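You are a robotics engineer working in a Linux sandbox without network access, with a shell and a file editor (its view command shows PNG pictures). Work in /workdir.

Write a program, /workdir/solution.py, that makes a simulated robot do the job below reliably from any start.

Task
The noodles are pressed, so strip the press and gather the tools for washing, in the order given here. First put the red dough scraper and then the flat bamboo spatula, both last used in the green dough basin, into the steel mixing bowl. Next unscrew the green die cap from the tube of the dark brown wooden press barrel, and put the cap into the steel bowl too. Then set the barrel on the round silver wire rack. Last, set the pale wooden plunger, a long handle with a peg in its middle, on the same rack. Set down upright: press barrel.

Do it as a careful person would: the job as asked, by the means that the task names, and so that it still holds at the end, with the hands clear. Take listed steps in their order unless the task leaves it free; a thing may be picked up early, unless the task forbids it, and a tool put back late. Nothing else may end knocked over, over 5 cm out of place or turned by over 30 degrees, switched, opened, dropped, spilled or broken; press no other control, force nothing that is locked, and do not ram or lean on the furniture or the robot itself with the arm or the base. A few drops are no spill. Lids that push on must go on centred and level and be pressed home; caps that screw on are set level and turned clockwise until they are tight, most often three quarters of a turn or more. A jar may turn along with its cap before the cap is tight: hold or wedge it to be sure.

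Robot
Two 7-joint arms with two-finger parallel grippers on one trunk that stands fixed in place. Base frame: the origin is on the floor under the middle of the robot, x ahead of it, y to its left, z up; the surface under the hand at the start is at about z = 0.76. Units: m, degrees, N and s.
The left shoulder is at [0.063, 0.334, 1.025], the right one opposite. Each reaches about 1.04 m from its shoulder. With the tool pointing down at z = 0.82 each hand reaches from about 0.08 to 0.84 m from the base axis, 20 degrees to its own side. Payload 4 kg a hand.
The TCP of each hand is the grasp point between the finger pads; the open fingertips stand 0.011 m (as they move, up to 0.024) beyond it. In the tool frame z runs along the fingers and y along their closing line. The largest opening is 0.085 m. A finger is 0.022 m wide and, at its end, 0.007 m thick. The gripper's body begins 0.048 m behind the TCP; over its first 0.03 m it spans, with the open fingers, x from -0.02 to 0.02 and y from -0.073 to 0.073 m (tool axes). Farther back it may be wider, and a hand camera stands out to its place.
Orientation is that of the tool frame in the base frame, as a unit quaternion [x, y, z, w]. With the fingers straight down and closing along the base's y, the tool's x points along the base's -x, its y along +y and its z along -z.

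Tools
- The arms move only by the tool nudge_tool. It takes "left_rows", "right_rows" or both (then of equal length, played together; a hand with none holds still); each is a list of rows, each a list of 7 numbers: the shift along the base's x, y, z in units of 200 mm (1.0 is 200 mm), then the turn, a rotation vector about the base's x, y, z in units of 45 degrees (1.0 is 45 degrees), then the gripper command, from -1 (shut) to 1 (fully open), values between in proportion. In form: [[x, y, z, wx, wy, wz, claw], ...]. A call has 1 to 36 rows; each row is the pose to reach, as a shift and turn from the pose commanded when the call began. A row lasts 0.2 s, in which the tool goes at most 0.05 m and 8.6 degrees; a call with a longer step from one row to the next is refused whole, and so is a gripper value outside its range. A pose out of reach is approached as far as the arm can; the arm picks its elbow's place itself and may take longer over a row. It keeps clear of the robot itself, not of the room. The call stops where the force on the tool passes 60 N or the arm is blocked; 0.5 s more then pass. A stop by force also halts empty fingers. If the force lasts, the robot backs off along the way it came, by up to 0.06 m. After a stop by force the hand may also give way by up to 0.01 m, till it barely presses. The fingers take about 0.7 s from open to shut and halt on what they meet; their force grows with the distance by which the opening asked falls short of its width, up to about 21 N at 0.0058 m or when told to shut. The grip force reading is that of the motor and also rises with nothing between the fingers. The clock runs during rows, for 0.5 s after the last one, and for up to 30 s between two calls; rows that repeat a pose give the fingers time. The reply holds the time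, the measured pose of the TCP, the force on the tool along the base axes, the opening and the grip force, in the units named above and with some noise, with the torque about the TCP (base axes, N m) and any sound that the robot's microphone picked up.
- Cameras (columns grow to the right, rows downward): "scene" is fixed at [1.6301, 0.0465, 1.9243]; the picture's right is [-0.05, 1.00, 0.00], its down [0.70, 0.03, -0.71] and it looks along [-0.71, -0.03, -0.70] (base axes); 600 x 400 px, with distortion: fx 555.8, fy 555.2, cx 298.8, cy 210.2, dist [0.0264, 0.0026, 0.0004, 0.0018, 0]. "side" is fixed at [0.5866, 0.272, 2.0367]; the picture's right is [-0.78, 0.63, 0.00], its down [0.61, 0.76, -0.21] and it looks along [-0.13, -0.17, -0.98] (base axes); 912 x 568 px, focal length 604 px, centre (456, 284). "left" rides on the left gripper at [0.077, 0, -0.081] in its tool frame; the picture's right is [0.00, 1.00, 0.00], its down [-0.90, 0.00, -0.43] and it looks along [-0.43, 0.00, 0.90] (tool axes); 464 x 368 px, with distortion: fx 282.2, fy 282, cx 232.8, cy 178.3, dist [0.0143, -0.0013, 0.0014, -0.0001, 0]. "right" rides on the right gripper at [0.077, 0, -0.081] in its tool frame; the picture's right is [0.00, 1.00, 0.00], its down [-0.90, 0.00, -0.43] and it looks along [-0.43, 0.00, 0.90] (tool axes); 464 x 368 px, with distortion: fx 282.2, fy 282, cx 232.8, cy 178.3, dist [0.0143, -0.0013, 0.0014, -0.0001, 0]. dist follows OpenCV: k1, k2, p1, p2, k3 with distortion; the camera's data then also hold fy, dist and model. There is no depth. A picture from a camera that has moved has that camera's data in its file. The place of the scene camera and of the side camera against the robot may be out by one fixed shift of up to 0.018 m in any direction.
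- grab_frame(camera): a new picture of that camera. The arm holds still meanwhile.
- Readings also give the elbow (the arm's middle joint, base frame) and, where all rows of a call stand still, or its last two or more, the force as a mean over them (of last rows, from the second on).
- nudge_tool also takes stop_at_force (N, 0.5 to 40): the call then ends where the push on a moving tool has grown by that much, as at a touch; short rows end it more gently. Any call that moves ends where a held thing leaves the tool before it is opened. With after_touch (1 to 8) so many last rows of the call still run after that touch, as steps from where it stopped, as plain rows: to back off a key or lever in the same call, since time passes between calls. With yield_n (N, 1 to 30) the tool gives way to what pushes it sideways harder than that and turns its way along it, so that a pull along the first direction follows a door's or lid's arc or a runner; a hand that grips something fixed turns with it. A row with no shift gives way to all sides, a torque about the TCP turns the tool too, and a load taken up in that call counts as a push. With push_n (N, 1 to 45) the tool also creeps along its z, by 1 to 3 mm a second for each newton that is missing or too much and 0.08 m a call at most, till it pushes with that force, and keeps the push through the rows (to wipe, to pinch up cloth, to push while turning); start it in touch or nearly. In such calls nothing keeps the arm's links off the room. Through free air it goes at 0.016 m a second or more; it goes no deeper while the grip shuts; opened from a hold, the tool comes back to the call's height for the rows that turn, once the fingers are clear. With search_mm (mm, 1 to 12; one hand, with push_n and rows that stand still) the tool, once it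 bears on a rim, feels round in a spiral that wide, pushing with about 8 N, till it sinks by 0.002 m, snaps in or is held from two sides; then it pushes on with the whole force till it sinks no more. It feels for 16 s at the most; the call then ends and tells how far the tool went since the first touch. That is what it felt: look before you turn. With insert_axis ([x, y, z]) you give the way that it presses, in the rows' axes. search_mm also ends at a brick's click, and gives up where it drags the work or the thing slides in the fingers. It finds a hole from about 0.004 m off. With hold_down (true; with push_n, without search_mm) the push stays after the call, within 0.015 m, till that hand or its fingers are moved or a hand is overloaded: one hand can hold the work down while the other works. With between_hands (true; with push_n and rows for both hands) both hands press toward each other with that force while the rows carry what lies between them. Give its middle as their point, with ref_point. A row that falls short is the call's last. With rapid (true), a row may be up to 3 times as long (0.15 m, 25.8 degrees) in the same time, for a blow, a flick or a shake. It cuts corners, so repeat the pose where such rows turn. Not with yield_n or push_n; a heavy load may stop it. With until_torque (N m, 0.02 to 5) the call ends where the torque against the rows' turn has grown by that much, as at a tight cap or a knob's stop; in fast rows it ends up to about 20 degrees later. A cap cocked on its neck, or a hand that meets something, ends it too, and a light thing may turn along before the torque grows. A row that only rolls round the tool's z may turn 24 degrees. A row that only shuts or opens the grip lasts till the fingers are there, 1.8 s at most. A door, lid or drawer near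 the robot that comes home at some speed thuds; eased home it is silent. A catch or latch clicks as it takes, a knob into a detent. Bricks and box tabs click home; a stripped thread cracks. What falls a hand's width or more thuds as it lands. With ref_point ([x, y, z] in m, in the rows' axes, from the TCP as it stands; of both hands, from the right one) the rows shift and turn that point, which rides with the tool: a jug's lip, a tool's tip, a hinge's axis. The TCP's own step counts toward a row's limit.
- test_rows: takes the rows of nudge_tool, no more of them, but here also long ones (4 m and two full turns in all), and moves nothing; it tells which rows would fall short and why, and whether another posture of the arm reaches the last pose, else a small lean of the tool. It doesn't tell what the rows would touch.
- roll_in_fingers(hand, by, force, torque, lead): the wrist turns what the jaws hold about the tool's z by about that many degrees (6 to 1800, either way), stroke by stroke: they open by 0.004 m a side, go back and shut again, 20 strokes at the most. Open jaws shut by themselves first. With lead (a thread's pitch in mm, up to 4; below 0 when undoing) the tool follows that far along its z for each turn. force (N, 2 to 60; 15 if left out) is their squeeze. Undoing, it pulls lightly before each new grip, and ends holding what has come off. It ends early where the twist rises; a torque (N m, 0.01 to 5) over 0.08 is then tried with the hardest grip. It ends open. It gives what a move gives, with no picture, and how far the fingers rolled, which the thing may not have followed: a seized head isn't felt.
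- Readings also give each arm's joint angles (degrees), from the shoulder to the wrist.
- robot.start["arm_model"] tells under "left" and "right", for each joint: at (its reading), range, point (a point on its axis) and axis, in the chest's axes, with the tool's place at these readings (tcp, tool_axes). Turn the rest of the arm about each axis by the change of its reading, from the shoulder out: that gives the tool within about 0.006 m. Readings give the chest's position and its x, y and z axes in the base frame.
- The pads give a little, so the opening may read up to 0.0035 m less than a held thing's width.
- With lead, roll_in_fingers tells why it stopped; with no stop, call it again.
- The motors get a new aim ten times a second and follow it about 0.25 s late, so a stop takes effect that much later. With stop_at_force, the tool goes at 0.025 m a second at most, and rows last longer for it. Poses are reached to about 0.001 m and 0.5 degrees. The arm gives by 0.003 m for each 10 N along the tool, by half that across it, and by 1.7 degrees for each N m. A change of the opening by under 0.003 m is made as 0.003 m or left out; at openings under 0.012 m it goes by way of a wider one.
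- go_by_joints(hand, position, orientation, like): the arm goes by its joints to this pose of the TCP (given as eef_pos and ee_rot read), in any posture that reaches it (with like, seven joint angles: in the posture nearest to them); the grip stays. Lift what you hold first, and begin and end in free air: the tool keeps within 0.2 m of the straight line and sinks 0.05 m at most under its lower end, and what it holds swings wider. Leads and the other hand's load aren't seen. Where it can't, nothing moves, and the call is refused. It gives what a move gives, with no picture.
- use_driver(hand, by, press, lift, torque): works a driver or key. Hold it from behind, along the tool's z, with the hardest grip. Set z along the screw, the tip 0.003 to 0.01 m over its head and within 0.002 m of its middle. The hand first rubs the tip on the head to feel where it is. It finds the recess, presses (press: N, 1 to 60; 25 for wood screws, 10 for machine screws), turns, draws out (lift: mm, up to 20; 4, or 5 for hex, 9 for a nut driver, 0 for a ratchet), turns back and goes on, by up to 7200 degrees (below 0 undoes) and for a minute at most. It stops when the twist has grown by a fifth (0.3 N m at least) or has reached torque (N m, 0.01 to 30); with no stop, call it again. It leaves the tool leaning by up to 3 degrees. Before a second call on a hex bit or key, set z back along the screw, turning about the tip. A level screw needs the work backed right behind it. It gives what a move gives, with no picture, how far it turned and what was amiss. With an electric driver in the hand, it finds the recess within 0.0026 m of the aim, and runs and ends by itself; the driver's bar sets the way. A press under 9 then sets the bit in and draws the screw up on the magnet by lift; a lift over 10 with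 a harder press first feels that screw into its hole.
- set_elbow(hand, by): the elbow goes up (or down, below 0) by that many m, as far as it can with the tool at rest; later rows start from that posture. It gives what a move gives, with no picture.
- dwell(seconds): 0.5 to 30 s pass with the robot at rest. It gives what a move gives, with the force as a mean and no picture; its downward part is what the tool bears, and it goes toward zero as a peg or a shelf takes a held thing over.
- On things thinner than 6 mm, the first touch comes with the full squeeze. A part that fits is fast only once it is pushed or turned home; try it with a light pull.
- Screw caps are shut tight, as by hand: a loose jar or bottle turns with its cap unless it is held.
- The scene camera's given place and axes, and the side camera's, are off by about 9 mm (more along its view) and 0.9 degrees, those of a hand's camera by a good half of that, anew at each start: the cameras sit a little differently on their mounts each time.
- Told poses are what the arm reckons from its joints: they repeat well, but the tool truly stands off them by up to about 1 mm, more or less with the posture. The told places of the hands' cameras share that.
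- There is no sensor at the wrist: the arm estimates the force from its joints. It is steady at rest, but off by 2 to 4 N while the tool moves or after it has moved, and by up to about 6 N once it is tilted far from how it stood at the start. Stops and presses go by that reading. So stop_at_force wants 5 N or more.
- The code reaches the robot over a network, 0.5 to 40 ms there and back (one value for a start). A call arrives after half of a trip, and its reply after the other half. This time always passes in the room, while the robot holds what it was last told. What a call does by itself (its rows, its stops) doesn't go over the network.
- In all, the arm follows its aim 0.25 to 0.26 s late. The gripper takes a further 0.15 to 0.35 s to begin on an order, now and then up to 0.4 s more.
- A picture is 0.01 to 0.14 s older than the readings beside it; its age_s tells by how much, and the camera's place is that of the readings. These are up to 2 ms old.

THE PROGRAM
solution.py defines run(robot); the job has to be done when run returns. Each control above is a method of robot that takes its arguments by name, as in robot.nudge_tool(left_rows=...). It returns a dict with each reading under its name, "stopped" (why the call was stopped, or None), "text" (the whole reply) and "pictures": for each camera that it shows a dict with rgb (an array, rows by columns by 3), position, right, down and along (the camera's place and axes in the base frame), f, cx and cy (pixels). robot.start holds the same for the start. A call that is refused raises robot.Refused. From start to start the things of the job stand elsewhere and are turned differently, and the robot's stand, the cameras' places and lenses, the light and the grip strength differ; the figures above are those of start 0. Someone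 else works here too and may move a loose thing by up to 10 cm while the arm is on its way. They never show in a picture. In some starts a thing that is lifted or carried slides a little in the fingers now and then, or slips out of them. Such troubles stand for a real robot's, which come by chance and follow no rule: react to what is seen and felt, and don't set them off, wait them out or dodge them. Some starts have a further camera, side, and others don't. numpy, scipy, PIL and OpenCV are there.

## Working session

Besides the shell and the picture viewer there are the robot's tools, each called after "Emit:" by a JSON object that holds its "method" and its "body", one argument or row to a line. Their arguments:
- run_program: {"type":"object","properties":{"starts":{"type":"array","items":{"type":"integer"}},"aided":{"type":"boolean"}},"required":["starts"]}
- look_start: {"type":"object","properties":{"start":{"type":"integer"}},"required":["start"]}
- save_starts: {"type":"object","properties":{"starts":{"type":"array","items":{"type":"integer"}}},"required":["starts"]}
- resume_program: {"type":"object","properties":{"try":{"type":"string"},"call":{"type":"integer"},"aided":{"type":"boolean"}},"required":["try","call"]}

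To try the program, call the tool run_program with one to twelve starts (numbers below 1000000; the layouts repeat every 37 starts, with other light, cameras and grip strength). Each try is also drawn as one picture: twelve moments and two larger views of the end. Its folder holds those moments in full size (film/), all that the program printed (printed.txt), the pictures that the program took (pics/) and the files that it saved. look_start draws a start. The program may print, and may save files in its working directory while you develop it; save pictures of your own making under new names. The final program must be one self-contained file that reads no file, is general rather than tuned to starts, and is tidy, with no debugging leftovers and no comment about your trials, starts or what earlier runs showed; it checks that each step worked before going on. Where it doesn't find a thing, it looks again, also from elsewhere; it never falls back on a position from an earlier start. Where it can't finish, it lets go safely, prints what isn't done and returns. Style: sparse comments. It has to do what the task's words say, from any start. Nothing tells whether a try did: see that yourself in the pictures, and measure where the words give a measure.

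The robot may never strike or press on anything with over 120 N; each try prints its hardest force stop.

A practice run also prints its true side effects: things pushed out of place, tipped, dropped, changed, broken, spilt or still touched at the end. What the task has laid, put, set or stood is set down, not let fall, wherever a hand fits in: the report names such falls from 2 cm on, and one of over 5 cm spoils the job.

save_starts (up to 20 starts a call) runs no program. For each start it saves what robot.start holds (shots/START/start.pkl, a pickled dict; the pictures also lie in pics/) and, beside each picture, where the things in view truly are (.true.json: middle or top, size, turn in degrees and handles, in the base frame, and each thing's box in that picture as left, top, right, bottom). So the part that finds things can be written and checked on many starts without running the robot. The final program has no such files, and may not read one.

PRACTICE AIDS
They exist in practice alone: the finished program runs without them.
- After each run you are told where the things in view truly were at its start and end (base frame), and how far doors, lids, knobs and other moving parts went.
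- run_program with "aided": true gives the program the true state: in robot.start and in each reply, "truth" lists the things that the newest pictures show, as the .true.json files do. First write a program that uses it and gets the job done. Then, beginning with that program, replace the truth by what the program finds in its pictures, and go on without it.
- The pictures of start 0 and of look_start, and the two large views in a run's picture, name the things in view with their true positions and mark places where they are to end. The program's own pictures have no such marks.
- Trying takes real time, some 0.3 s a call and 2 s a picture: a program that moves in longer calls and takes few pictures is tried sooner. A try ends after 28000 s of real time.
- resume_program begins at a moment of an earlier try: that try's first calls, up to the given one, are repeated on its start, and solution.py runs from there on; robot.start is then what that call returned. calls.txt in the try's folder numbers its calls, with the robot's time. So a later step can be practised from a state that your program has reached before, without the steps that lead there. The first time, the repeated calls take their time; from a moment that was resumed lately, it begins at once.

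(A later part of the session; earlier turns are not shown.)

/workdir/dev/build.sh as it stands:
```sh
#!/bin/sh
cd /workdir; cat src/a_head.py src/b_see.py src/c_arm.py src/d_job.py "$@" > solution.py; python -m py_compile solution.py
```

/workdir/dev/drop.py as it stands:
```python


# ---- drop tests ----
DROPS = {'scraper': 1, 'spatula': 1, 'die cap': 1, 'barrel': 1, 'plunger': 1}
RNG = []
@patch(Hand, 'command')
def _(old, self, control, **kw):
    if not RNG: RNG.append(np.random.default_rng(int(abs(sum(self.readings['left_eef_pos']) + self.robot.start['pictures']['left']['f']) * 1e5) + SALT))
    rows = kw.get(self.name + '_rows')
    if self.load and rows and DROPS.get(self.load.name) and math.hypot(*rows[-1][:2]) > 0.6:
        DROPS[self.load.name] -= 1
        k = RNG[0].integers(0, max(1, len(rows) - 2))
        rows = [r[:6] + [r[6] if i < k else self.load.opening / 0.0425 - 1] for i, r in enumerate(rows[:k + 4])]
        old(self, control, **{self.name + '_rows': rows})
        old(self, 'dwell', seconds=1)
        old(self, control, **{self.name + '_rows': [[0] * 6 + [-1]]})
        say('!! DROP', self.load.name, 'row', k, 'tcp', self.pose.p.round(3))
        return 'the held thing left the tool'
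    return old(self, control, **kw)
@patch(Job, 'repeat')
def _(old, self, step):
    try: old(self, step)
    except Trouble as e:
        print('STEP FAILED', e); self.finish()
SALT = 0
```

Emit:
{"method": "run_program", "body": {
  "starts": [145,114,122,123,126,141,113,115,116,119,124,135],
  "aided": false
}}

```text
start 145: the program ran to its end; ended at 390 s after 206 calls; force stops 0; side effects: none; picture: runs/016_start145/film.png
truly, at the start (base frame, m): dough scraper middle [0.429, 0.388, 0.86], turned -142.0 degrees; steel mixing bowl middle [0.34, 0.0, 0.822], turned -90.0 degrees; bamboo spatula middle [0.257, 0.311, 0.855], turned 99.0 degrees; noodle press barrel middle [0.4, -0.28, 0.807], turned 0.0 degrees; die cap middle [0.4, -0.28, 0.851], turned 0.0 degrees; steaming rack top [0.443, -0.588, 0.81], turned 13.0 degrees; noodle press plunger middle [0.803, -0.254, 0.817], turned 166.0 degrees; steaming rack middle [0.443, -0.588, 0.786], turned 13.0 degrees
truly, at the end (base frame, m): dough scraper middle [0.358, 0.004, 0.773], turned 88.0 degrees; steel mixing bowl middle [0.34, 0.0, 0.822], turned -90.0 degrees; bamboo spatula middle [0.357, -0.002, 0.806], turned 88.0 degrees; noodle press barrel middle [0.403, -0.624, 0.857], turned -60.0 degrees; die cap middle [0.308, 0.009, 0.77], turned 120.0 degrees; steaming rack top [0.443, -0.588, 0.81], turned 13.0 degrees; noodle press plunger middle [0.483, -0.546, 0.867], turned 119.0 degrees; steaming rack middle [0.443, -0.588, 0.786], turned 13.0 degrees; dough basin middle [0.35, 0.343, 0.835], turned -90.0 degrees; cassava dough middle [0.347, 0.336, 0.809]
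All done.
calls 206 end; cpu 48 s

start 114: the program ran to its end; ended at 347 s after 183 calls; force stops 0; side effects: none; picture: runs/016_start114/film.png
truly, at the start (base frame, m): dough scraper middle [0.43, 0.488, 0.86], turned -142.0 degrees; steel mixing bowl middle [0.34, 0.1, 0.822], turned -90.0 degrees; bamboo spatula middle [0.257, 0.411, 0.855], turned 99.0 degrees; noodle press barrel middle [0.529, -0.157, 0.807], turned -19.0 degrees; die cap middle [0.529, -0.157, 0.851], turned -19.0 degrees; steaming rack top [0.503, -0.531, 0.81], turned 1.0 degrees; noodle press plunger middle [0.88, -0.178, 0.817], turned -121.0 degrees; top mesh mat of the pile middle [0.635, 0.279, 0.765], its own corners [[0.518, 0.416, 0.765], [0.525, 0.167, 0.764], [0.765, 0.168, 0.764], [0.802, 0.381, 0.765]], 100% lying open
truly, at the end (base frame, m): dough scraper middle [0.36, 0.104, 0.773], turned 88.0 degrees; steel mixing bowl middle [0.34, 0.1, 0.822], turned -90.0 degrees; bamboo spatula middle [0.342, 0.1, 0.804], turned -89.0 degrees; noodle press barrel middle [0.46, -0.569, 0.857], turned -60.0 degrees; die cap middle [0.307, 0.099, 0.77], turned 142.0 degrees; steaming rack top [0.503, -0.531, 0.81], turned 1.0 degrees; noodle press plunger middle [0.543, -0.492, 0.867], turned -60.0 degrees; dough basin middle [0.35, 0.443, 0.835], turned -90.0 degrees; cassava dough middle [0.347, 0.436, 0.809]; steaming rack middle [0.503, -0.531, 0.786], turned 1.0 degrees
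All done.
calls 183 end; cpu 40 s

start 122: the program ran to its end; ended at 381 s after 209 calls; force stops 0; side effects: none; picture: runs/016_start122/film.png
truly, at the start (base frame, m): dough scraper middle [0.43, 0.488, 0.86], turned -142.0 degrees; steel mixing bowl middle [0.309, 0.093, 0.822], turned 180.0 degrees; bamboo spatula middle [0.257, 0.411, 0.855], turned 99.0 degrees; noodle press barrel middle [0.539, -0.042, 0.807], turned -83.0 degrees; die cap middle [0.539, -0.042, 0.851], turned -83.0 degrees; steaming rack top [0.516, -0.49, 0.81], turned 9.0 degrees; noodle press plunger middle [0.964, -0.082, 0.817], turned 87.0 degrees; dough basin middle [0.35, 0.443, 0.835], turned -90.0 degrees; cassava dough middle [0.347, 0.436, 0.809]
truly, at the end (base frame, m): dough scraper middle [0.328, 0.095, 0.773], turned 83.0 degrees; steel mixing bowl middle [0.309, 0.093, 0.822], turned 180.0 degrees; bamboo spatula middle [0.326, 0.085, 0.806], turned 84.0 degrees; noodle press barrel middle [0.555, -0.532, 0.857], turned -140.0 degrees; die cap middle [0.275, 0.1, 0.77], turned 52.0 degrees; steaming rack top [0.516, -0.49, 0.81], turned 9.0 degrees; noodle press plunger middle [0.474, -0.452, 0.867], turned 40.0 degrees; dough basin middle [0.35, 0.443, 0.835], turned -90.0 degrees; cassava dough middle [0.347, 0.436, 0.809]; steaming rack middle [0.516, -0.49, 0.786], turned 9.0 degrees
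All done.
calls 209 end; cpu 43 s

start 123: the program ran to its end; ended at 370 s after 203 calls; force stops 0; side effects: none; picture: runs/016_start123/film.png
truly, at the start (base frame, m): dough scraper middle [0.43, 0.488, 0.86], turned -142.0 degrees; steel mixing bowl middle [0.34, 0.1, 0.822], turned -90.0 degrees; bamboo spatula middle [0.257, 0.411, 0.855], turned 99.0 degrees; noodle press barrel middle [0.5, -0.187, 0.807], turned 8.0 degrees; die cap middle [0.5, -0.187, 0.851], turned 8.0 degrees; steaming rack top [0.555, -0.538, 0.81], turned 177.0 degrees; noodle press plunger middle [0.723, -0.133, 0.817], turned -93.0 degrees
truly, at the end (base frame, m): dough scraper middle [0.358, 0.106, 0.773], turned 89.0 degrees; steel mixing bowl middle [0.34, 0.1, 0.822], turned -90.0 degrees; bamboo spatula middle [0.357, 0.099, 0.806], turned 88.0 degrees; noodle press barrel middle [0.515, -0.579, 0.857], turned -40.0 degrees; die cap middle [0.305, 0.1, 0.77], turned 155.0 degrees; steaming rack top [0.555, -0.538, 0.81], turned 177.0 degrees; noodle press plunger middle [0.595, -0.499, 0.867], turned -40.0 degrees; dough basin middle [0.35, 0.443, 0.835], turned -90.0 degrees; cassava dough middle [0.347, 0.436, 0.809]; steaming rack middle [0.555, -0.538, 0.786], turned 177.0 degrees
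All done.
calls 203 end; cpu 44 s

start 126: the program ran to its end; ended at 347 s after 186 calls; force stops 0; side effects: none; picture: runs/016_start126/film.png
truly, at the start (base frame, m): dough scraper middle [0.429, 0.488, 0.86], turned -142.0 degrees; steel mixing bowl middle [0.34, 0.1, 0.822], turned -90.0 degrees; bamboo spatula middle [0.257, 0.411, 0.855], turned 99.0 degrees; noodle press barrel middle [0.462, -0.225, 0.807], turned -10.0 degrees; die cap middle [0.462, -0.225, 0.851], turned -10.0 degrees; steaming rack top [0.46, -0.538, 0.81], turned 91.0 degrees; noodle press plunger middle [0.873, -0.092, 0.817], turned 124.0 degrees; top mesh mat of the pile middle [0.635, 0.279, 0.765], its own corners [[0.518, 0.417, 0.765], [0.525, 0.167, 0.764], [0.765, 0.168, 0.764], [0.802, 0.381, 0.765]], 100% lying open; mesh steaming mat middle [0.642, 0.343, 0.764], its own corners [[0.539, 0.486, 0.764], [0.505, 0.209, 0.763], [0.804, 0.227, 0.764], [0.8, 0.427, 0.764]], 100% lying open; mesh steaming mat middle [0.649, 0.353, 0.763], its own corners [[0.559, 0.524, 0.763], [0.525, 0.189, 0.763], [0.821, 0.226, 0.763], [0.812, 0.475, 0.763]], 100% lying open
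truly, at the end (base frame, m): dough scraper middle [0.357, 0.107, 0.773], turned 89.0 degrees; steel mixing bowl middle [0.34, 0.1, 0.822], turned -90.0 degrees; bamboo spatula middle [0.355, 0.099, 0.806], turned -91.0 degrees; noodle press barrel middle [0.42, -0.577, 0.857], turned -60.0 degrees; die cap middle [0.305, 0.1, 0.77], turned 154.0 degrees; steaming rack top [0.46, -0.538, 0.81], turned 91.0 degrees; noodle press plunger middle [0.5, -0.496, 0.867], turned 116.0 degrees; dough basin middle [0.35, 0.443, 0.835], turned -90.0 degrees; steaming rack middle [0.46, -0.538, 0.786], turned 91.0 degrees; cassava dough middle [0.347, 0.436, 0.809]
All done.
calls 186 end; cpu 40 s

start 141: the program ran to its end; ended at 390 s after 207 calls; force stops 0; side effects: none; picture: runs/016_start141/film.png
truly, at the start (base frame, m): dough scraper middle [0.43, 0.488, 0.86], turned -142.0 degrees; steel mixing bowl middle [0.34, 0.1, 0.822], turned -90.0 degrees; bamboo spatula middle [0.257, 0.411, 0.855], turned 99.0 degrees; noodle press barrel middle [0.47, -0.182, 0.807], turned 165.0 degrees; die cap middle [0.47, -0.182, 0.851], turned 165.0 degrees; steaming rack top [0.438, -0.513, 0.81], turned -166.0 degrees; noodle press plunger middle [0.878, -0.019, 0.817], turned -71.0 degrees
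truly, at the end (base frame, m): dough scraper middle [0.353, 0.109, 0.773], turned 88.0 degrees; steel mixing bowl middle [0.34, 0.102, 0.822], turned -90.0 degrees; bamboo spatula middle [0.356, 0.101, 0.806], turned 88.0 degrees; noodle press barrel middle [0.397, -0.553, 0.857], turned 120.0 degrees; die cap middle [0.308, 0.11, 0.775], turned -41.0 degrees; steaming rack top [0.438, -0.513, 0.81], turned -166.0 degrees; noodle press plunger middle [0.478, -0.475, 0.867], turned -60.0 degrees; dough basin middle [0.35, 0.443, 0.835], turned -90.0 degrees; steaming rack middle [0.438, -0.513, 0.786], turned -166.0 degrees; cassava dough middle [0.346, 0.437, 0.808]
All done.
calls 207 end; cpu 45 s

start 113: the program ran to its end; ended at 379 s after 204 calls; force stops 0; side effects: none; picture: runs/016_start113/film.png
truly, at the start (base frame, m): dough scraper middle [0.48, 0.438, 0.86], turned -142.0 degrees; steel mixing bowl middle [0.39, 0.05, 0.822], turned -90.0 degrees; bamboo spatula middle [0.307, 0.361, 0.855], turned 99.0 degrees; noodle press barrel middle [0.603, -0.164, 0.807], turned 104.0 degrees; die cap middle [0.603, -0.164, 0.851], turned 104.0 degrees; steaming rack top [0.506, -0.579, 0.81], turned -172.0 degrees; noodle press plunger middle [0.852, -0.126, 0.817], turned -94.0 degrees; dough basin middle [0.4, 0.393, 0.835], turned -90.0 degrees; cassava dough middle [0.397, 0.386, 0.809]; top mesh mat of the pile middle [0.685, 0.229, 0.765], its own corners [[0.568, 0.366, 0.765], [0.575, 0.117, 0.764], [0.815, 0.118, 0.764], [0.852, 0.331, 0.765]], 100% lying open
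truly, at the end (base frame, m): dough scraper middle [0.409, 0.057, 0.773], turned 88.0 degrees; steel mixing bowl middle [0.39, 0.05, 0.822], turned -90.0 degrees; bamboo spatula middle [0.411, 0.05, 0.807], turned 88.0 degrees; noodle press barrel middle [0.544, -0.622, 0.857], turned 42.0 degrees; die cap middle [0.356, 0.05, 0.77], turned -106.0 degrees; steaming rack top [0.506, -0.579, 0.81], turned -172.0 degrees; noodle press plunger middle [0.467, -0.541, 0.867], turned -140.0 degrees; dough basin middle [0.4, 0.393, 0.835], turned -90.0 degrees; cassava dough middle [0.396, 0.386, 0.809]; steaming rack middle [0.506, -0.579, 0.786], turned -172.0 degrees
All done.
calls 204 end; cpu 47 s

start 115: the program ran to its end; ended at 396 s after 222 calls; force stops 0; side effects: none; picture: runs/016_start115/film.png
truly, at the start (base frame, m): dough scraper middle [0.53, 0.488, 0.86], turned -142.0 degrees; steel mixing bowl middle [0.44, 0.1, 0.822], turned -90.0 degrees; bamboo spatula middle [0.357, 0.411, 0.855], turned 99.0 degrees; noodle press barrel middle [0.553, -0.219, 0.807], turned -165.0 degrees; die cap middle [0.553, -0.219, 0.851], turned -165.0 degrees; steaming rack top [0.502, -0.517, 0.81], turned 92.0 degrees; noodle press plunger middle [0.963, 0.02, 0.817], turned -159.0 degrees
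truly, at the end (base frame, m): dough scraper middle [0.458, 0.106, 0.773], turned 89.0 degrees; steel mixing bowl middle [0.44, 0.1, 0.822], turned -90.0 degrees; bamboo spatula middle [0.458, 0.1, 0.806], turned 88.0 degrees; noodle press barrel middle [0.463, -0.559, 0.857], turned 120.0 degrees; die cap middle [0.406, 0.1, 0.77], turned -27.0 degrees; steaming rack top [0.502, -0.517, 0.81], turned 92.0 degrees; noodle press plunger middle [0.541, -0.478, 0.867], turned 120.0 degrees; dough basin middle [0.45, 0.443, 0.835], turned -90.0 degrees; cassava dough middle [0.447, 0.436, 0.809]; steaming rack middle [0.502, -0.517, 0.786], turned 92.0 degrees
All done.
calls 222 end; cpu 47 s

start 116: the program ran to its end; ended at 386 s after 206 calls; force stops 0; side effects: none; picture: runs/016_start116/film.png
truly, at the start (base frame, m): dough scraper middle [0.48, 0.438, 0.86], turned -142.0 degrees; steel mixing bowl middle [0.39, 0.05, 0.822], turned -90.0 degrees; bamboo spatula middle [0.307, 0.361, 0.855], turned 99.0 degrees; noodle press barrel middle [0.583, -0.206, 0.807], turned 175.0 degrees; die cap middle [0.583, -0.206, 0.851], turned 175.0 degrees; steaming rack top [0.503, -0.546, 0.81], turned 78.0 degrees; noodle press plunger middle [0.904, -0.153, 0.817], turned 0.0 degrees; steaming rack middle [0.503, -0.546, 0.786], turned 78.0 degrees
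truly, at the end (base frame, m): dough scraper middle [0.411, 0.053, 0.773], turned 82.0 degrees; steel mixing bowl middle [0.39, 0.05, 0.822], turned -90.0 degrees; bamboo spatula middle [0.385, 0.05, 0.808], turned -95.0 degrees; noodle press barrel middle [0.464, -0.585, 0.857], turned 140.0 degrees; die cap middle [0.357, 0.05, 0.77], turned -19.0 degrees; steaming rack top [0.503, -0.546, 0.81], turned 78.0 degrees; noodle press plunger middle [0.542, -0.505, 0.867], turned -40.0 degrees; dough basin middle [0.4, 0.393, 0.835], turned -90.0 degrees; cassava dough middle [0.397, 0.386, 0.809]; steaming rack middle [0.503, -0.546, 0.786], turned 78.0 degrees
All done.
calls 206 end; cpu 46 s

start 119: the program ran to its end; ended at 367 s after 201 calls; force stops 0; side effects: none; picture: runs/016_start119/film.png
truly, at the start (base frame, m): dough scraper middle [0.53, 0.488, 0.86], turned -142.0 degrees; steel mixing bowl middle [0.44, 0.1, 0.822], turned -90.0 degrees; bamboo spatula middle [0.357, 0.411, 0.855], turned 99.0 degrees; noodle press barrel middle [0.399, -0.244, 0.807], turned -177.0 degrees; die cap middle [0.399, -0.244, 0.851], turned -177.0 degrees; steaming rack top [0.6, -0.5, 0.81], turned -90.0 degrees; noodle press plunger middle [0.901, -0.153, 0.817], turned -126.0 degrees
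truly, at the end (base frame, m): dough scraper middle [0.458, 0.104, 0.773], turned 88.0 degrees; steel mixing bowl middle [0.44, 0.1, 0.822], turned -90.0 degrees; bamboo spatula middle [0.442, 0.102, 0.804], turned -91.0 degrees; noodle press barrel middle [0.561, -0.541, 0.857], turned 140.0 degrees; die cap middle [0.41, 0.107, 0.77], turned -46.0 degrees; steaming rack top [0.6, -0.5, 0.81], turned -90.0 degrees; noodle press plunger middle [0.638, -0.462, 0.867], turned 144.0 degrees; dough basin middle [0.45, 0.443, 0.835], turned -90.0 degrees; cassava dough middle [0.447, 0.436, 0.809]; steaming rack middle [0.6, -0.5, 0.786], turned -90.0 degrees
All done.
calls 201 end; cpu 44 s

start 124: the program ran to its end; ended at 375 s after 213 calls; force stops 0; side effects: none; picture: runs/016_start124/film.png
truly, at the start (base frame, m): dough scraper middle [0.53, 0.488, 0.86], turned -142.0 degrees; steel mixing bowl middle [0.44, 0.1, 0.822], turned -90.0 degrees; bamboo spatula middle [0.357, 0.411, 0.855], turned 99.0 degrees; noodle press barrel middle [0.621, -0.139, 0.807], turned -10.0 degrees; die cap middle [0.621, -0.139, 0.851], turned -10.0 degrees; steaming rack top [0.468, -0.519, 0.81], turned -10.0 degrees; noodle press plunger middle [0.95, -0.242, 0.817], turned 13.0 degrees; dough basin middle [0.45, 0.443, 0.835], turned -90.0 degrees; cassava dough middle [0.447, 0.436, 0.809]
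truly, at the end (base frame, m): dough scraper middle [0.46, 0.103, 0.773], turned 82.0 degrees; steel mixing bowl middle [0.44, 0.1, 0.822], turned -90.0 degrees; bamboo spatula middle [0.434, 0.097, 0.805], turned 81.0 degrees; noodle press barrel middle [0.429, -0.562, 0.857], turned -60.0 degrees; die cap middle [0.406, 0.099, 0.77], turned 153.0 degrees; steaming rack top [0.468, -0.519, 0.81], turned -10.0 degrees; noodle press plunger middle [0.506, -0.481, 0.867], turned -60.0 degrees; dough basin middle [0.45, 0.443, 0.835], turned -90.0 degrees; steaming rack middle [0.468, -0.519, 0.786], turned -10.0 degrees; cassava dough middle [0.447, 0.436, 0.809]
All done.
calls 213 end; cpu 44 s

start 135: the program ran to its end; ended at 370 s after 206 calls; force stops 0; side effects: none; picture: runs/016_start135/film.png
truly, at the start (base frame, m): dough scraper middle [0.529, 0.588, 0.86], turned -142.0 degrees; steel mixing bowl middle [0.44, 0.2, 0.822], turned -90.0 degrees; bamboo spatula middle [0.357, 0.511, 0.855], turned 99.0 degrees; noodle press barrel middle [0.569, -0.056, 0.807], turned -13.0 degrees; die cap middle [0.569, -0.056, 0.851], turned -13.0 degrees; steaming rack top [0.655, -0.453, 0.81], turned 3.0 degrees; noodle press plunger middle [0.907, -0.058, 0.817], turned 32.0 degrees
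truly, at the end (base frame, m): dough scraper middle [0.463, 0.204, 0.773], turned 86.0 degrees; steel mixing bowl middle [0.44, 0.2, 0.822], turned -90.0 degrees; bamboo spatula middle [0.436, 0.204, 0.804], turned -94.0 degrees; noodle press barrel middle [0.697, -0.489, 0.857], turned -120.0 degrees; die cap middle [0.409, 0.2, 0.77], turned 130.0 degrees; steaming rack top [0.655, -0.453, 0.81], turned 3.0 degrees; noodle press plunger middle [0.615, -0.416, 0.867], turned 60.0 degrees; dough basin middle [0.45, 0.543, 0.835], turned -90.0 degrees; cassava dough middle [0.446, 0.536, 0.809]; steaming rack middle [0.655, -0.453, 0.786], turned 3.0 degrees
truly, parts that move: dial turns from 0 (shut) to 355 (open) degrees: 0 at the start, 0 to 0 on the way, 0 at the end
All done.
calls 206 end; cpu 43 s
```

```bash
cd /workdir; cp -r src dev/src_016
cat runs/016_*/debug.txt | grep -E '!!|FAILED|NO TOUCH' | cut -c1-120 | sort | uniq | head -20; sed -i "s/^DROPS = .*/DROPS = {'barrel': 2, 'plunger': 1}/; s/^SALT = .*/SALT = 1/" dev/drop.py; dev/build.sh dev/tail.py dev/drop.py
```

```text
[56 100s] !! jump left [0.35 0.18 1.03] [ 20.  -5.  -3. 116.  -5.  55.  17.]
[56 96s] !! jump left [0.36 0.18 1.03] [ 17.  -5.  -5. 116.  -6.  55.  19.]
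[56 98s] !! jump left [0.35 0.18 1.03] [ 14.  -6.  -8. 117.  -6.  54.  19.]
[56 98s] !! jump left [0.36 0.18 1.03] [ 20.  -5.  -3. 117.  -5.  54.  18.]
[66 115s] !! jump left [0.27 0.3  1.03] [  25.   -5.   -1.  116.   12.   79. -135.]
[67 113s] !! jump left [0.27 0.3  1.03] [  26.   -6.    1.  116.   11.   79. -135.]
[69 115s] !! jump left [0.34 0.4  1.03] [   3.    3.    4.  108.   13.   77. -124.]
[69 117s] !! jump left [0.32 0.26 1.03] [  31.    1.    1.  110.   13.   77. -125.]
```

Emit:
{"method": "run_program", "body": {
  "starts": [1,2,4,5,8,11,13,14,16,18],
  "aided": true
}}

```text
start 1: the program ran to its end; ended at 524 s after 299 calls; force stops 0; side effects: none; picture: runs/017_start1/film.png
truly, at the start (base frame, m): dough scraper middle [0.58, 0.438, 0.86], turned -142.0 degrees; steel mixing bowl middle [0.49, 0.05, 0.822], turned -90.0 degrees; bamboo spatula middle [0.407, 0.361, 0.855], turned 99.0 degrees; noodle press barrel middle [0.55, -0.23, 0.807], turned 0.0 degrees; die cap middle [0.55, -0.23, 0.851], turned 0.0 degrees; steaming rack top [0.657, -0.567, 0.81], turned -107.0 degrees; noodle press plunger middle [0.878, -0.088, 0.817], turned 57.0 degrees; dough basin middle [0.5, 0.393, 0.835], turned -90.0 degrees; cassava dough middle [0.497, 0.386, 0.809]
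truly, at the end (base frame, m): dough scraper middle [0.507, 0.051, 0.773], turned 89.0 degrees; steel mixing bowl middle [0.49, 0.047, 0.822], turned -90.0 degrees; bamboo spatula middle [0.497, 0.039, 0.804], turned -95.0 degrees; noodle press barrel middle [0.619, -0.607, 0.857], turned -20.0 degrees; die cap middle [0.459, 0.055, 0.77], turned 156.0 degrees; steaming rack top [0.657, -0.567, 0.81], turned -107.0 degrees; noodle press plunger middle [0.677, -0.506, 0.867], turned -20.0 degrees; dough basin middle [0.5, 0.393, 0.835], turned -90.0 degrees; cassava dough middle [0.496, 0.386, 0.809]; steaming rack middle [0.657, -0.567, 0.786], turned -107.0 degrees
Trying again: the barrel slipped out
Trying again: the barrel slipped out
Trying again: the plunger slipped out
All done.
calls 299 end; cpu 73 s

start 2: the program ran to its end; ended at 450 s after 256 calls; force stops 0; side effects: none; picture: runs/017_start2/film.png
truly, at the start (base frame, m): dough scraper middle [0.479, 0.438, 0.86], turned -142.0 degrees; steel mixing bowl middle [0.39, 0.05, 0.822], turned -90.0 degrees; bamboo spatula middle [0.307, 0.361, 0.855], turned 99.0 degrees; noodle press barrel middle [0.603, -0.164, 0.807], turned 104.0 degrees; die cap middle [0.603, -0.164, 0.851], turned 104.0 degrees; steaming rack top [0.506, -0.579, 0.81], turned -172.0 degrees; noodle press plunger middle [0.852, -0.126, 0.817], turned -94.0 degrees; dough basin middle [0.4, 0.393, 0.835], turned -90.0 degrees; cassava dough middle [0.397, 0.386, 0.809]
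truly, at the end (base frame, m): dough scraper middle [0.405, 0.058, 0.773], turned 90.0 degrees; steel mixing bowl middle [0.391, 0.052, 0.822], turned -89.0 degrees; bamboo spatula middle [0.413, 0.058, 0.807], turned 89.0 degrees; noodle press barrel middle [0.542, -0.621, 0.857], turned 40.0 degrees; die cap middle [0.358, 0.062, 0.77], turned -122.0 degrees; steaming rack top [0.506, -0.579, 0.81], turned -172.0 degrees; noodle press plunger middle [0.462, -0.539, 0.867], turned -141.0 degrees; dough basin middle [0.4, 0.393, 0.835], turned -90.0 degrees; cassava dough middle [0.396, 0.387, 0.809]; steaming rack middle [0.506, -0.579, 0.786], turned -172.0 degrees
Trying again: the barrel slipped out
Trying again: the plunger slipped out
All done.
calls 256 end; cpu 64 s

start 4: the program ran to its end; ended at 504 s after 295 calls; force stops 0; side effects: none; picture: runs/017_start4/film.png
truly, at the start (base frame, m): dough scraper middle [0.529, 0.488, 0.86], turned -142.0 degrees; steel mixing bowl middle [0.44, 0.1, 0.822], turned -90.0 degrees; bamboo spatula middle [0.357, 0.411, 0.855], turned 99.0 degrees; noodle press barrel middle [0.553, -0.219, 0.807], turned -165.0 degrees; die cap middle [0.553, -0.219, 0.851], turned -165.0 degrees; steaming rack top [0.502, -0.517, 0.81], turned 93.0 degrees; noodle press plunger middle [0.963, 0.02, 0.817], turned -159.0 degrees; dough basin middle [0.45, 0.443, 0.835], turned -90.0 degrees; cassava dough middle [0.447, 0.436, 0.809]
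truly, at the end (base frame, m): dough scraper middle [0.462, 0.106, 0.773], turned 84.0 degrees; steel mixing bowl middle [0.44, 0.1, 0.822], turned -90.0 degrees; bamboo spatula middle [0.435, 0.097, 0.804], turned 82.0 degrees; noodle press barrel middle [0.463, -0.557, 0.857], turned 120.0 degrees; die cap middle [0.41, 0.101, 0.775], turned -27.0 degrees; steaming rack top [0.502, -0.517, 0.81], turned 92.0 degrees; noodle press plunger middle [0.542, -0.474, 0.867], turned 117.0 degrees; dough basin middle [0.45, 0.443, 0.835], turned -90.0 degrees; cassava dough middle [0.446, 0.436, 0.809]; steaming rack middle [0.502, -0.517, 0.786], turned 92.0 degrees
Trying again: the fingers missed the barrel
Trying again: the barrel slipped out
Trying again: the barrel slipped out
Trying again: the plunger slipped out
All done.
calls 295 end; cpu 76 s

start 5: the program ran to its end; ended at 431 s after 238 calls; force stops 0; side effects: none; picture: runs/017_start5/film.png
truly, at the start (base frame, m): dough scraper middle [0.48, 0.438, 0.86], turned -142.0 degrees; steel mixing bowl middle [0.39, 0.05, 0.822], turned -90.0 degrees; bamboo spatula middle [0.307, 0.361, 0.855], turned 99.0 degrees; noodle press barrel middle [0.583, -0.206, 0.807], turned 175.0 degrees; die cap middle [0.583, -0.206, 0.851], turned 175.0 degrees; steaming rack top [0.503, -0.546, 0.81], turned 78.0 degrees; noodle press plunger middle [0.904, -0.153, 0.817], turned 0.0 degrees; steaming rack middle [0.503, -0.546, 0.786], turned 78.0 degrees; dough basin middle [0.4, 0.393, 0.835], turned -90.0 degrees; cassava dough middle [0.397, 0.386, 0.809]
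truly, at the end (base frame, m): dough scraper middle [0.405, 0.052, 0.773], turned 89.0 degrees; steel mixing bowl middle [0.39, 0.05, 0.822], turned -90.0 degrees; bamboo spatula middle [0.406, 0.049, 0.806], turned 88.0 degrees; noodle press barrel middle [0.463, -0.588, 0.857], turned 140.0 degrees; die cap middle [0.357, 0.058, 0.77], turned -42.0 degrees; steaming rack top [0.503, -0.546, 0.81], turned 78.0 degrees; noodle press plunger middle [0.544, -0.506, 0.867], turned -43.0 degrees; dough basin middle [0.4, 0.393, 0.835], turned -90.0 degrees; cassava dough middle [0.397, 0.386, 0.808]; steaming rack middle [0.503, -0.546, 0.786], turned 78.0 degrees
Trying again: the barrel slipped out
Trying again: the plunger slipped out
All done.
calls 238 end; cpu 57 s

start 8: the program ran to its end; ended at 445 s after 256 calls; force stops 0; side effects: none; picture: runs/017_start8/film.png
truly, at the start (base frame, m): dough scraper middle [0.53, 0.488, 0.86], turned -142.0 degrees; steel mixing bowl middle [0.44, 0.1, 0.822], turned -90.0 degrees; bamboo spatula middle [0.357, 0.411, 0.855], turned 99.0 degrees; noodle press barrel middle [0.399, -0.244, 0.807], turned -177.0 degrees; die cap middle [0.399, -0.244, 0.851], turned -177.0 degrees; steaming rack top [0.6, -0.5, 0.81], turned -90.0 degrees; noodle press plunger middle [0.901, -0.153, 0.817], turned -126.0 degrees; dough basin middle [0.45, 0.443, 0.835], turned -90.0 degrees; cassava dough middle [0.447, 0.436, 0.809]
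truly, at the end (base frame, m): dough scraper middle [0.456, 0.104, 0.773], turned 89.0 degrees; steel mixing bowl middle [0.44, 0.1, 0.822], turned -90.0 degrees; bamboo spatula middle [0.456, 0.103, 0.806], turned -92.0 degrees; noodle press barrel middle [0.56, -0.541, 0.857], turned 140.0 degrees; die cap middle [0.408, 0.108, 0.77], turned -43.0 degrees; steaming rack top [0.6, -0.5, 0.81], turned -90.0 degrees; noodle press plunger middle [0.64, -0.46, 0.867], turned 137.0 degrees; dough basin middle [0.45, 0.443, 0.835], turned -90.0 degrees; cassava dough middle [0.447, 0.436, 0.809]; steaming rack middle [0.6, -0.5, 0.786], turned -90.0 degrees
Trying again: the left hand was stopped on its way
Trying again: the barrel slipped out
Trying again: the plunger slipped out
Trying again: there is no way to grip the plunger
All done.
calls 256 end; cpu 65 s

start 11: the program ran to its end; ended at 506 s after 283 calls; force stops 0; side effects: none; picture: runs/017_start11/film.png
truly, at the start (base frame, m): dough scraper middle [0.429, 0.488, 0.86], turned -142.0 degrees; steel mixing bowl middle [0.309, 0.093, 0.822], turned 180.0 degrees; bamboo spatula middle [0.257, 0.411, 0.855], turned 99.0 degrees; noodle press barrel middle [0.539, -0.042, 0.807], turned -83.0 degrees; die cap middle [0.539, -0.042, 0.851], turned -83.0 degrees; steaming rack top [0.516, -0.49, 0.81], turned 9.0 degrees; noodle press plunger middle [0.964, -0.082, 0.817], turned 87.0 degrees; dough basin middle [0.35, 0.443, 0.835], turned -90.0 degrees; steaming rack middle [0.516, -0.49, 0.786], turned 9.0 degrees; cassava dough middle [0.347, 0.436, 0.809]; top mesh mat of the pile middle [0.635, 0.279, 0.765], its own corners [[0.518, 0.417, 0.765], [0.525, 0.167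, 0.764], [0.765, 0.168, 0.764], [0.802, 0.381, 0.765]], 100% lying open
truly, at the end (base frame, m): dough scraper middle [0.327, 0.094, 0.773], turned 83.0 degrees; steel mixing bowl middle [0.309, 0.093, 0.822], turned 180.0 degrees; bamboo spatula middle [0.327, 0.089, 0.806], turned 83.0 degrees; noodle press barrel middle [0.555, -0.531, 0.857], turned -141.0 degrees; die cap middle [0.278, 0.1, 0.77], turned 54.0 degrees; steaming rack top [0.516, -0.49, 0.81], turned 9.0 degrees; noodle press plunger middle [0.475, -0.451, 0.867], turned 41.0 degrees; dough basin middle [0.35, 0.443, 0.835], turned -90.0 degrees; cassava dough middle [0.347, 0.436, 0.809]; steaming rack middle [0.516, -0.49, 0.786], turned 9.0 degrees
Trying again: the barrel slipped out
Trying again: the barrel slipped out
Trying again: the barrel slipped out
Trying again: the plunger slipped out
All done.
calls 283 end; cpu 74 s

start 13: the program ran to its end; ended at 446 s after 256 calls; force stops 0; side effects: none; picture: runs/017_start13/film.png
truly, at the start (base frame, m): dough scraper middle [0.53, 0.488, 0.86], turned -142.0 degrees; steel mixing bowl middle [0.44, 0.1, 0.822], turned -90.0 degrees; bamboo spatula middle [0.357, 0.411, 0.855], turned 99.0 degrees; noodle press barrel middle [0.621, -0.139, 0.807], turned -10.0 degrees; die cap middle [0.621, -0.139, 0.851], turned -10.0 degrees; steaming rack top [0.468, -0.519, 0.81], turned -10.0 degrees; noodle press plunger middle [0.95, -0.242, 0.817], turned 13.0 degrees; dough basin middle [0.45, 0.443, 0.835], turned -90.0 degrees; steaming rack middle [0.468, -0.519, 0.786], turned -10.0 degrees; cassava dough middle [0.447, 0.436, 0.809]
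truly, at the end (base frame, m): dough scraper middle [0.459, 0.105, 0.773], turned 88.0 degrees; steel mixing bowl middle [0.44, 0.1, 0.822], turned -90.0 degrees; bamboo spatula middle [0.456, 0.1, 0.806], turned -92.0 degrees; noodle press barrel middle [0.427, -0.556, 0.857], turned -60.0 degrees; die cap middle [0.406, 0.101, 0.77], turned 153.0 degrees; steaming rack top [0.468, -0.519, 0.81], turned -10.0 degrees; noodle press plunger middle [0.508, -0.478, 0.867], turned -60.0 degrees; dough basin middle [0.45, 0.443, 0.835], turned -90.0 degrees; steaming rack middle [0.468, -0.519, 0.786], turned -10.0 degrees; cassava dough middle [0.447, 0.436, 0.809]
Trying again: the barrel slipped out
Trying again: the barrel slipped out
Trying again: the plunger slipped out
All done.
calls 256 end; cpu 63 s

start 14: the program ran to its end; ended at 483 s after 278 calls; force stops 0; side effects: none; picture: runs/017_start14/film.png
truly, at the start (base frame, m): dough scraper middle [0.479, 0.538, 0.86], turned -142.0 degrees; steel mixing bowl middle [0.39, 0.15, 0.822], turned -90.0 degrees; bamboo spatula middle [0.307, 0.461, 0.855], turned 99.0 degrees; noodle press barrel middle [0.621, -0.034, 0.807], turned 101.0 degrees; die cap middle [0.621, -0.034, 0.851], turned 101.0 degrees; steaming rack top [0.597, -0.456, 0.81], turned -87.0 degrees; noodle press plunger middle [0.927, 0.023, 0.817], turned 80.0 degrees
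truly, at the end (base frame, m): dough scraper middle [0.407, 0.153, 0.773], turned 88.0 degrees; steel mixing bowl middle [0.39, 0.15, 0.822], turned -90.0 degrees; bamboo spatula middle [0.407, 0.147, 0.806], turned 88.0 degrees; noodle press barrel middle [0.636, -0.497, 0.857], turned 40.0 degrees; die cap middle [0.358, 0.158, 0.77], turned -136.0 degrees; steaming rack top [0.597, -0.456, 0.81], turned -87.0 degrees; noodle press plunger middle [0.556, -0.417, 0.867], turned 40.0 degrees; dough basin middle [0.4, 0.493, 0.835], turned -90.0 degrees; cassava dough middle [0.397, 0.486, 0.809]; steaming rack middle [0.597, -0.456, 0.786], turned -87.0 degrees
Trying again: the barrel slipped out
Trying again: the barrel slipped out
Trying again: the plunger slipped out
All done.
calls 278 end; cpu 68 s

start 16: the program ran to its end; ended at 474 s after 267 calls; force stops 0; side effects: none; picture: runs/017_start16/film.png
truly, at the start (base frame, m): dough scraper middle [0.53, 0.488, 0.86], turned -142.0 degrees; steel mixing bowl middle [0.44, 0.1, 0.822], turned -90.0 degrees; bamboo spatula middle [0.357, 0.411, 0.855], turned 99.0 degrees; noodle press barrel middle [0.575, -0.129, 0.807], turned 8.0 degrees; die cap middle [0.575, -0.129, 0.851], turned 8.0 degrees; steaming rack top [0.573, -0.476, 0.81], turned -79.0 degrees; noodle press plunger middle [0.993, -0.193, 0.817], turned 43.0 degrees; dough basin middle [0.45, 0.443, 0.835], turned -90.0 degrees; steaming rack middle [0.573, -0.476, 0.786], turned -79.0 degrees
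truly, at the end (base frame, m): dough scraper middle [0.459, 0.105, 0.773], turned 88.0 degrees; steel mixing bowl middle [0.44, 0.1, 0.822], turned -90.0 degrees; bamboo spatula middle [0.457, 0.106, 0.806], turned -92.0 degrees; noodle press barrel middle [0.53, -0.515, 0.857], turned -40.0 degrees; die cap middle [0.409, 0.109, 0.77], turned 152.0 degrees; steaming rack top [0.573, -0.476, 0.81], turned -79.0 degrees; noodle press plunger middle [0.614, -0.437, 0.867], turned -40.0 degrees; dough basin middle [0.45, 0.443, 0.835], turned -90.0 degrees; cassava dough middle [0.447, 0.436, 0.809]; steaming rack middle [0.573, -0.476, 0.786], turned -79.0 degrees
Trying again: the barrel slipped out
Trying again: the barrel slipped out
Trying again: the barrel slipped out
Trying again: the plunger slipped out
All done.
calls 267 end; cpu 65 s

start 18: the program ran to its end; ended at 516 s after 294 calls; force stops 0; side effects: none; picture: runs/017_start18/film.png
truly, at the start (base frame, m): dough scraper middle [0.58, 0.438, 0.86], turned -142.0 degrees; steel mixing bowl middle [0.49, 0.05, 0.822], turned -90.0 degrees; bamboo spatula middle [0.407, 0.361, 0.855], turned 99.0 degrees; noodle press barrel middle [0.644, -0.228, 0.807], turned -175.0 degrees; die cap middle [0.644, -0.228, 0.851], turned -175.0 degrees; steaming rack top [0.524, -0.59, 0.81], turned 172.0 degrees; noodle press plunger middle [0.926, -0.078, 0.817], turned 118.0 degrees; dough basin middle [0.5, 0.393, 0.835], turned -90.0 degrees; cassava dough middle [0.497, 0.386, 0.809]; top mesh mat of the pile middle [0.785, 0.229, 0.765], its own corners [[0.668, 0.366, 0.765], [0.675, 0.117, 0.764], [0.915, 0.118, 0.764], [0.952, 0.331, 0.765]], 100% lying open
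truly, at the end (base frame, m): dough scraper middle [0.509, 0.057, 0.773], turned 89.0 degrees; steel mixing bowl middle [0.49, 0.051, 0.822], turned -90.0 degrees; bamboo spatula middle [0.51, 0.052, 0.807], turned 88.0 degrees; noodle press barrel middle [0.486, -0.627, 0.857], turned 120.0 degrees; die cap middle [0.461, 0.052, 0.775], turned -21.0 degrees; steaming rack top [0.524, -0.59, 0.81], turned 172.0 degrees; noodle press plunger middle [0.565, -0.548, 0.867], turned 120.0 degrees; dough basin middle [0.5, 0.393, 0.835], turned -90.0 degrees; cassava dough middle [0.497, 0.386, 0.809]; steaming rack middle [0.524, -0.59, 0.786], turned 172.0 degrees
Trying again: the barrel slipped out
Trying again: the barrel slipped out
Trying again: the plunger slipped out
All done.
calls 294 end; cpu 72 s
```

```bash
cd /workdir; grep -B6 -A6 "was stopped" runs/017_start8/debug.txt | cut -c1-260; grep -B6 -A8 "no way" runs/017_start8/debug.txt | cut -c1-160; for s in 11 16; do grep -B3 -A5 "left the tool" runs/017_start$s/debug.txt | cut -c1-170; done; grep -B6 -A1 "missed the barrel" runs/017_start4/debug.txt | cut -c1-170; grep -h "see barrel\|see plunger" runs/017_*/debug.txt | grep -v "tilt 0 | err" | cut -c1-140
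```

```text
[110 175s]   touch z 0.8510 goal 0.8510 F [ 0.6 -1.2  2.9] w 0.0436
[117 181s] see barrel q 0.57 at [ 0.449 -0.196  0.76 ] yaw -11 tilt 0 | err [1 0 0] yaw -0
[123 196s]   check barrel q 0.60 diff 2  err [ 1 -1  0] yaw -1
[125 204s]   shut left z 0.7884 slant 25 w 0.0288 [ -90  -50 -149   95   -4   26  123] off [-116.    0.   34.]
[131 237s] ~ moved cap [0.448, -0.196, 0.851] 169.0 -> [0.448, -0.197, 0.86] -151.0 0
[136 254s] !! stopped nudge_tool stopped in row 1 (left hand): the arm was blocked (arm near the robot's body); the commanded pose is now the m
[136 254s] >> Trying again: the left hand was stopped on its way
[145 273s]   touch z 0.7862 goal 0.7890 F [-0.8 -0.7  2.9] w 0.0436
[154 283s] see die cap q 0.77 at [0.409 0.107 0.771] yaw -85 tilt 20 | err [ 1 -1  1]
[156 290s] see rack q 0.50 at [ 0.6   -0.501  0.81 ] yaw 92 tilt 0 | err [ 0 -1  0]
[160 296s] see barrel q 0.61 at [ 0.447 -0.197  0.76 ] yaw -11 tilt 0 | err [-1  0  0] yaw 0
[164 303s]   check barrel q 0.50 diff 1  err [-1  0  0] yaw -0
[167 309s]   shut right z 0.8503 slant 0 w 0.0380 [ 11  29 -11 110   9  42 -38] off [ 1.  0. 43.]
[228 401s] see plunger q 0.39 at [ 0.823 -0.155  0.76 ] yaw 54 tilt 0 | err [ 0 -1  0] yaw -0
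[232 407s] see plunger q 0.55 at [ 0.823 -0.155  0.76 ] yaw 54 tilt 0 | err [ 0 -1  0] yaw -0
[236 413s]   check plunger q 0.53 diff 0  err [ 0 -1  0] yaw -0
[239 419s]   shut right z 0.8645 slant 20 w 0.0284 [  3  64 -28  41  24  59   3] off [-13.  -0.  46.]
[243 427s]   touch z 0.9201 goal 0.9145 F [-0.2  0.  -0.6] w 0.0284
[251 434s] see plunger q 0.72 at [ 0.64  -0.462  0.828] yaw -42 tilt 176 | err [  3   1 -96] yaw 1
[251 434s] >> Trying again: there is no way to grip the plunger
[255 440s] see plunger q 0.67 at [ 0.64  -0.461  0.81 ] yaw -43 tilt 0 | err [ 0 -1  0] yaw 0
[255 440s] >> All done.
[256 445s] >> calls 256 end; cpu 65 s
[189 362s] see barrel q 0.53 at [ 0.556 -0.401  0.81 ] yaw 56 tilt 0 | err [1 0 0] yaw 1
[193 371s]   check barrel q 0.39 diff 1  err [1 0 0] yaw 1
[196 377s]   shut right z 0.9009 slant 0 w 0.0380 [-27  38 -31  87  21  61  47] off [-1. -0. 44.]
[198 380s] !! stopped nudge_tool stopped in row 4 (right hand): the held thing left the tool; the commanded pose is now the measured one
[199 381s] >> Trying again: the barrel slipped out
[206 388s] see barrel q 0.40 at [ 0.556 -0.456  0.81 ] yaw -130 tilt 0 | err [-1 -2  0] yaw -0
[210 395s] see barrel q 0.53 at [ 0.556 -0.456  0.81 ] yaw -130 tilt 0 | err [-1 -2  0] yaw -0
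[214 403s]   check barrel q 0.44 diff 3  err [2 0 0] yaw 0
[217 410s]   shut right z 0.9009 slant 0 w 0.0380 [-30  38 -27  84  19  62  49] off [-1. -0. 44.]
[140 273s] see barrel q 0.48 at [ 0.577 -0.129  0.76 ] yaw -171 tilt 0 | err [2 1 0] yaw 0
[144 280s]   check barrel q 0.46 diff 1  err [2 1 0] yaw -0
[147 286s]   shut right z 0.8502 slant 0 w 0.0380 [ 22  43   2  80  -1  57 -11] off [-1. -0. 43.]
[148 288s] !! stopped nudge_tool stopped in row 3 (right hand): the held thing left the tool; the commanded pose is now the measured one
[149 289s] >> Trying again: the barrel slipped out
[154 295s] see rack q 0.53 at [ 0.573 -0.477  0.81 ] yaw 3 tilt 0 | err [ 0 -1  0]
[158 301s] see barrel q 0.44 at [ 0.59  -0.118  0.76 ] yaw -154 tilt 0 | err [1 1 0] yaw 0
[162 309s]   check barrel q 0.41 diff 1  err [2 2 0] yaw 0
[165 315s]   shut right z 0.8511 slant 0 w 0.0380 [19 46 -4 75  3 60  2] off [-1.  0. 44.]
[166 317s] !! stopped nudge_tool stopped in row 3 (right hand): the held thing left the tool; the commanded pose is now the measured one
[167 318s] >> Trying again: the barrel slipped out
[172 324s] see rack q 0.53 at [ 0.572 -0.477  0.81 ] yaw 3 tilt 0 | err [-1 -1  0]
[176 329s] see barrel q 0.44 at [ 0.595 -0.121  0.76 ] yaw -154 tilt 0 | err [1 1 0] yaw 0
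[180 335s]   check barrel q 0.43 diff 1  err [1 2 0] yaw 0
[183 341s]   shut right z 0.8505 slant 0 w 0.0380 [18 46 -7 74  6 60  1] off [-1. -0. 43.]
[151 280s] see die cap q 0.45 at [0.409 0.103 0.777] yaw -60 tilt 42 | err [-1  2  2] tilt 13
[153 286s] see rack q 0.41 at [ 0.502 -0.517  0.81 ] yaw -1 tilt 0 | err [0 0 0]
[157 290s] see barrel q 0.59 at [ 0.554 -0.217  0.76 ] yaw 164 tilt 0 | err [0 1 0] yaw -0
[161 297s]   check barrel q 0.49 diff 1  err [2 0 0] yaw -0
[162 298s] ~ moved barrel [0.552, -0.218, 0.807] 164.0 -> [0.492, -0.209, 0.807] 164.0 0
[164 303s]   shut right z 0.8507 slant 0 w 0.0000 [ 20  38  12  91  -9  52 -21] off [-62.   8.  43.]
[164 303s] >> Trying again: the fingers missed the barrel
[169 309s] see rack q 0.38 at [ 0.502 -0.517  0.81 ] yaw -1 tilt 0 | err [0 0 0]
[234 407s] see plunger q 0.53 at [ 0.713 -0.302  0.76 ] yaw 15 tilt 22 | err [  3 -19  27] yaw 4 tilt 102
[238 414s] see plunger q 0.59 at [ 0.715 -0.316  0.795] yaw -169 tilt 103 | err [-1  0 -3] yaw -0 tilt 102
[258 451s] see plunger q 0.71 at [ 0.685 -0.185  0.799] yaw -36 tilt 103 | err [ 1 -1  0] yaw -0 tilt 102
[200 357s] see barrel q 0.52 at [ 0.612 -0.348  0.79 ] yaw 158 tilt 103 | err [ 4  5 -8] yaw 4 tilt 102
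[204 365s] see barrel q 0.48 at [ 0.606 -0.35   0.795] yaw -26 tilt 98 | err [1 3 0] yaw 0 tilt 102
[179 329s] see barrel q 0.42 at [ 0.548 -0.551  0.799] yaw 48 tilt 3 | err [  0   3 -11] yaw -0
[251 434s] see plunger q 0.72 at [ 0.64  -0.462  0.828] yaw -42 tilt 176 | err [  3   1 -96] yaw 1
```

```bash
cd /workdir; ls; ls dev runs | head -80; wc -l src/*.py; cat dev/build.sh
```

```text
__pycache__
debug.txt
dev
pics
runs
shots
solution.py
src
start0
dev:
D.pkl
base0.py
build.sh
cam.py
data.py
drop.py
e1.py
e2.py
e3.py
e4.py
e5.py
hand0.py
kin.py
lab.py
m0.pkl
m1.png
m2.png
m_barrel.png
m_bowl.png
m_capped.png
m_rack.png
mlog.py
models.py
mont.py
spy.py
src_014
src_015
src_016
t1.py
t10.py
t11.py
t12.py
t13.py
t14.py
t15.py
t16.py
t17.py
t18.py
t19.py
t2.py
t20.py
t21.py
t22.py
t23.py
t24.py
t3.py
t4.py
t5.py
t6.py
t7.py
t8.py
t9.py
table.py
tail.py

runs:
003_start0
004_start0
005_start0
006_start1
006_start2
007_start1
008_start14
008_start3
008_start32
008_start4
008_start5
008_start8
009_start0
010_start11
010_start14
010_start26
010_start32
010_start34
010_start35
011_start10
011_start12
011_start13
011_start16
  112 src/a_head.py
  361 src/b_see.py
  226 src/c_arm.py
  580 src/d_job.py
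 1279 total
#!/bin/sh
cd /workdir; cat src/a_head.py src/b_see.py src/c_arm.py src/d_job.py "$@" > solution.py; python -m py_compile solution.py
```

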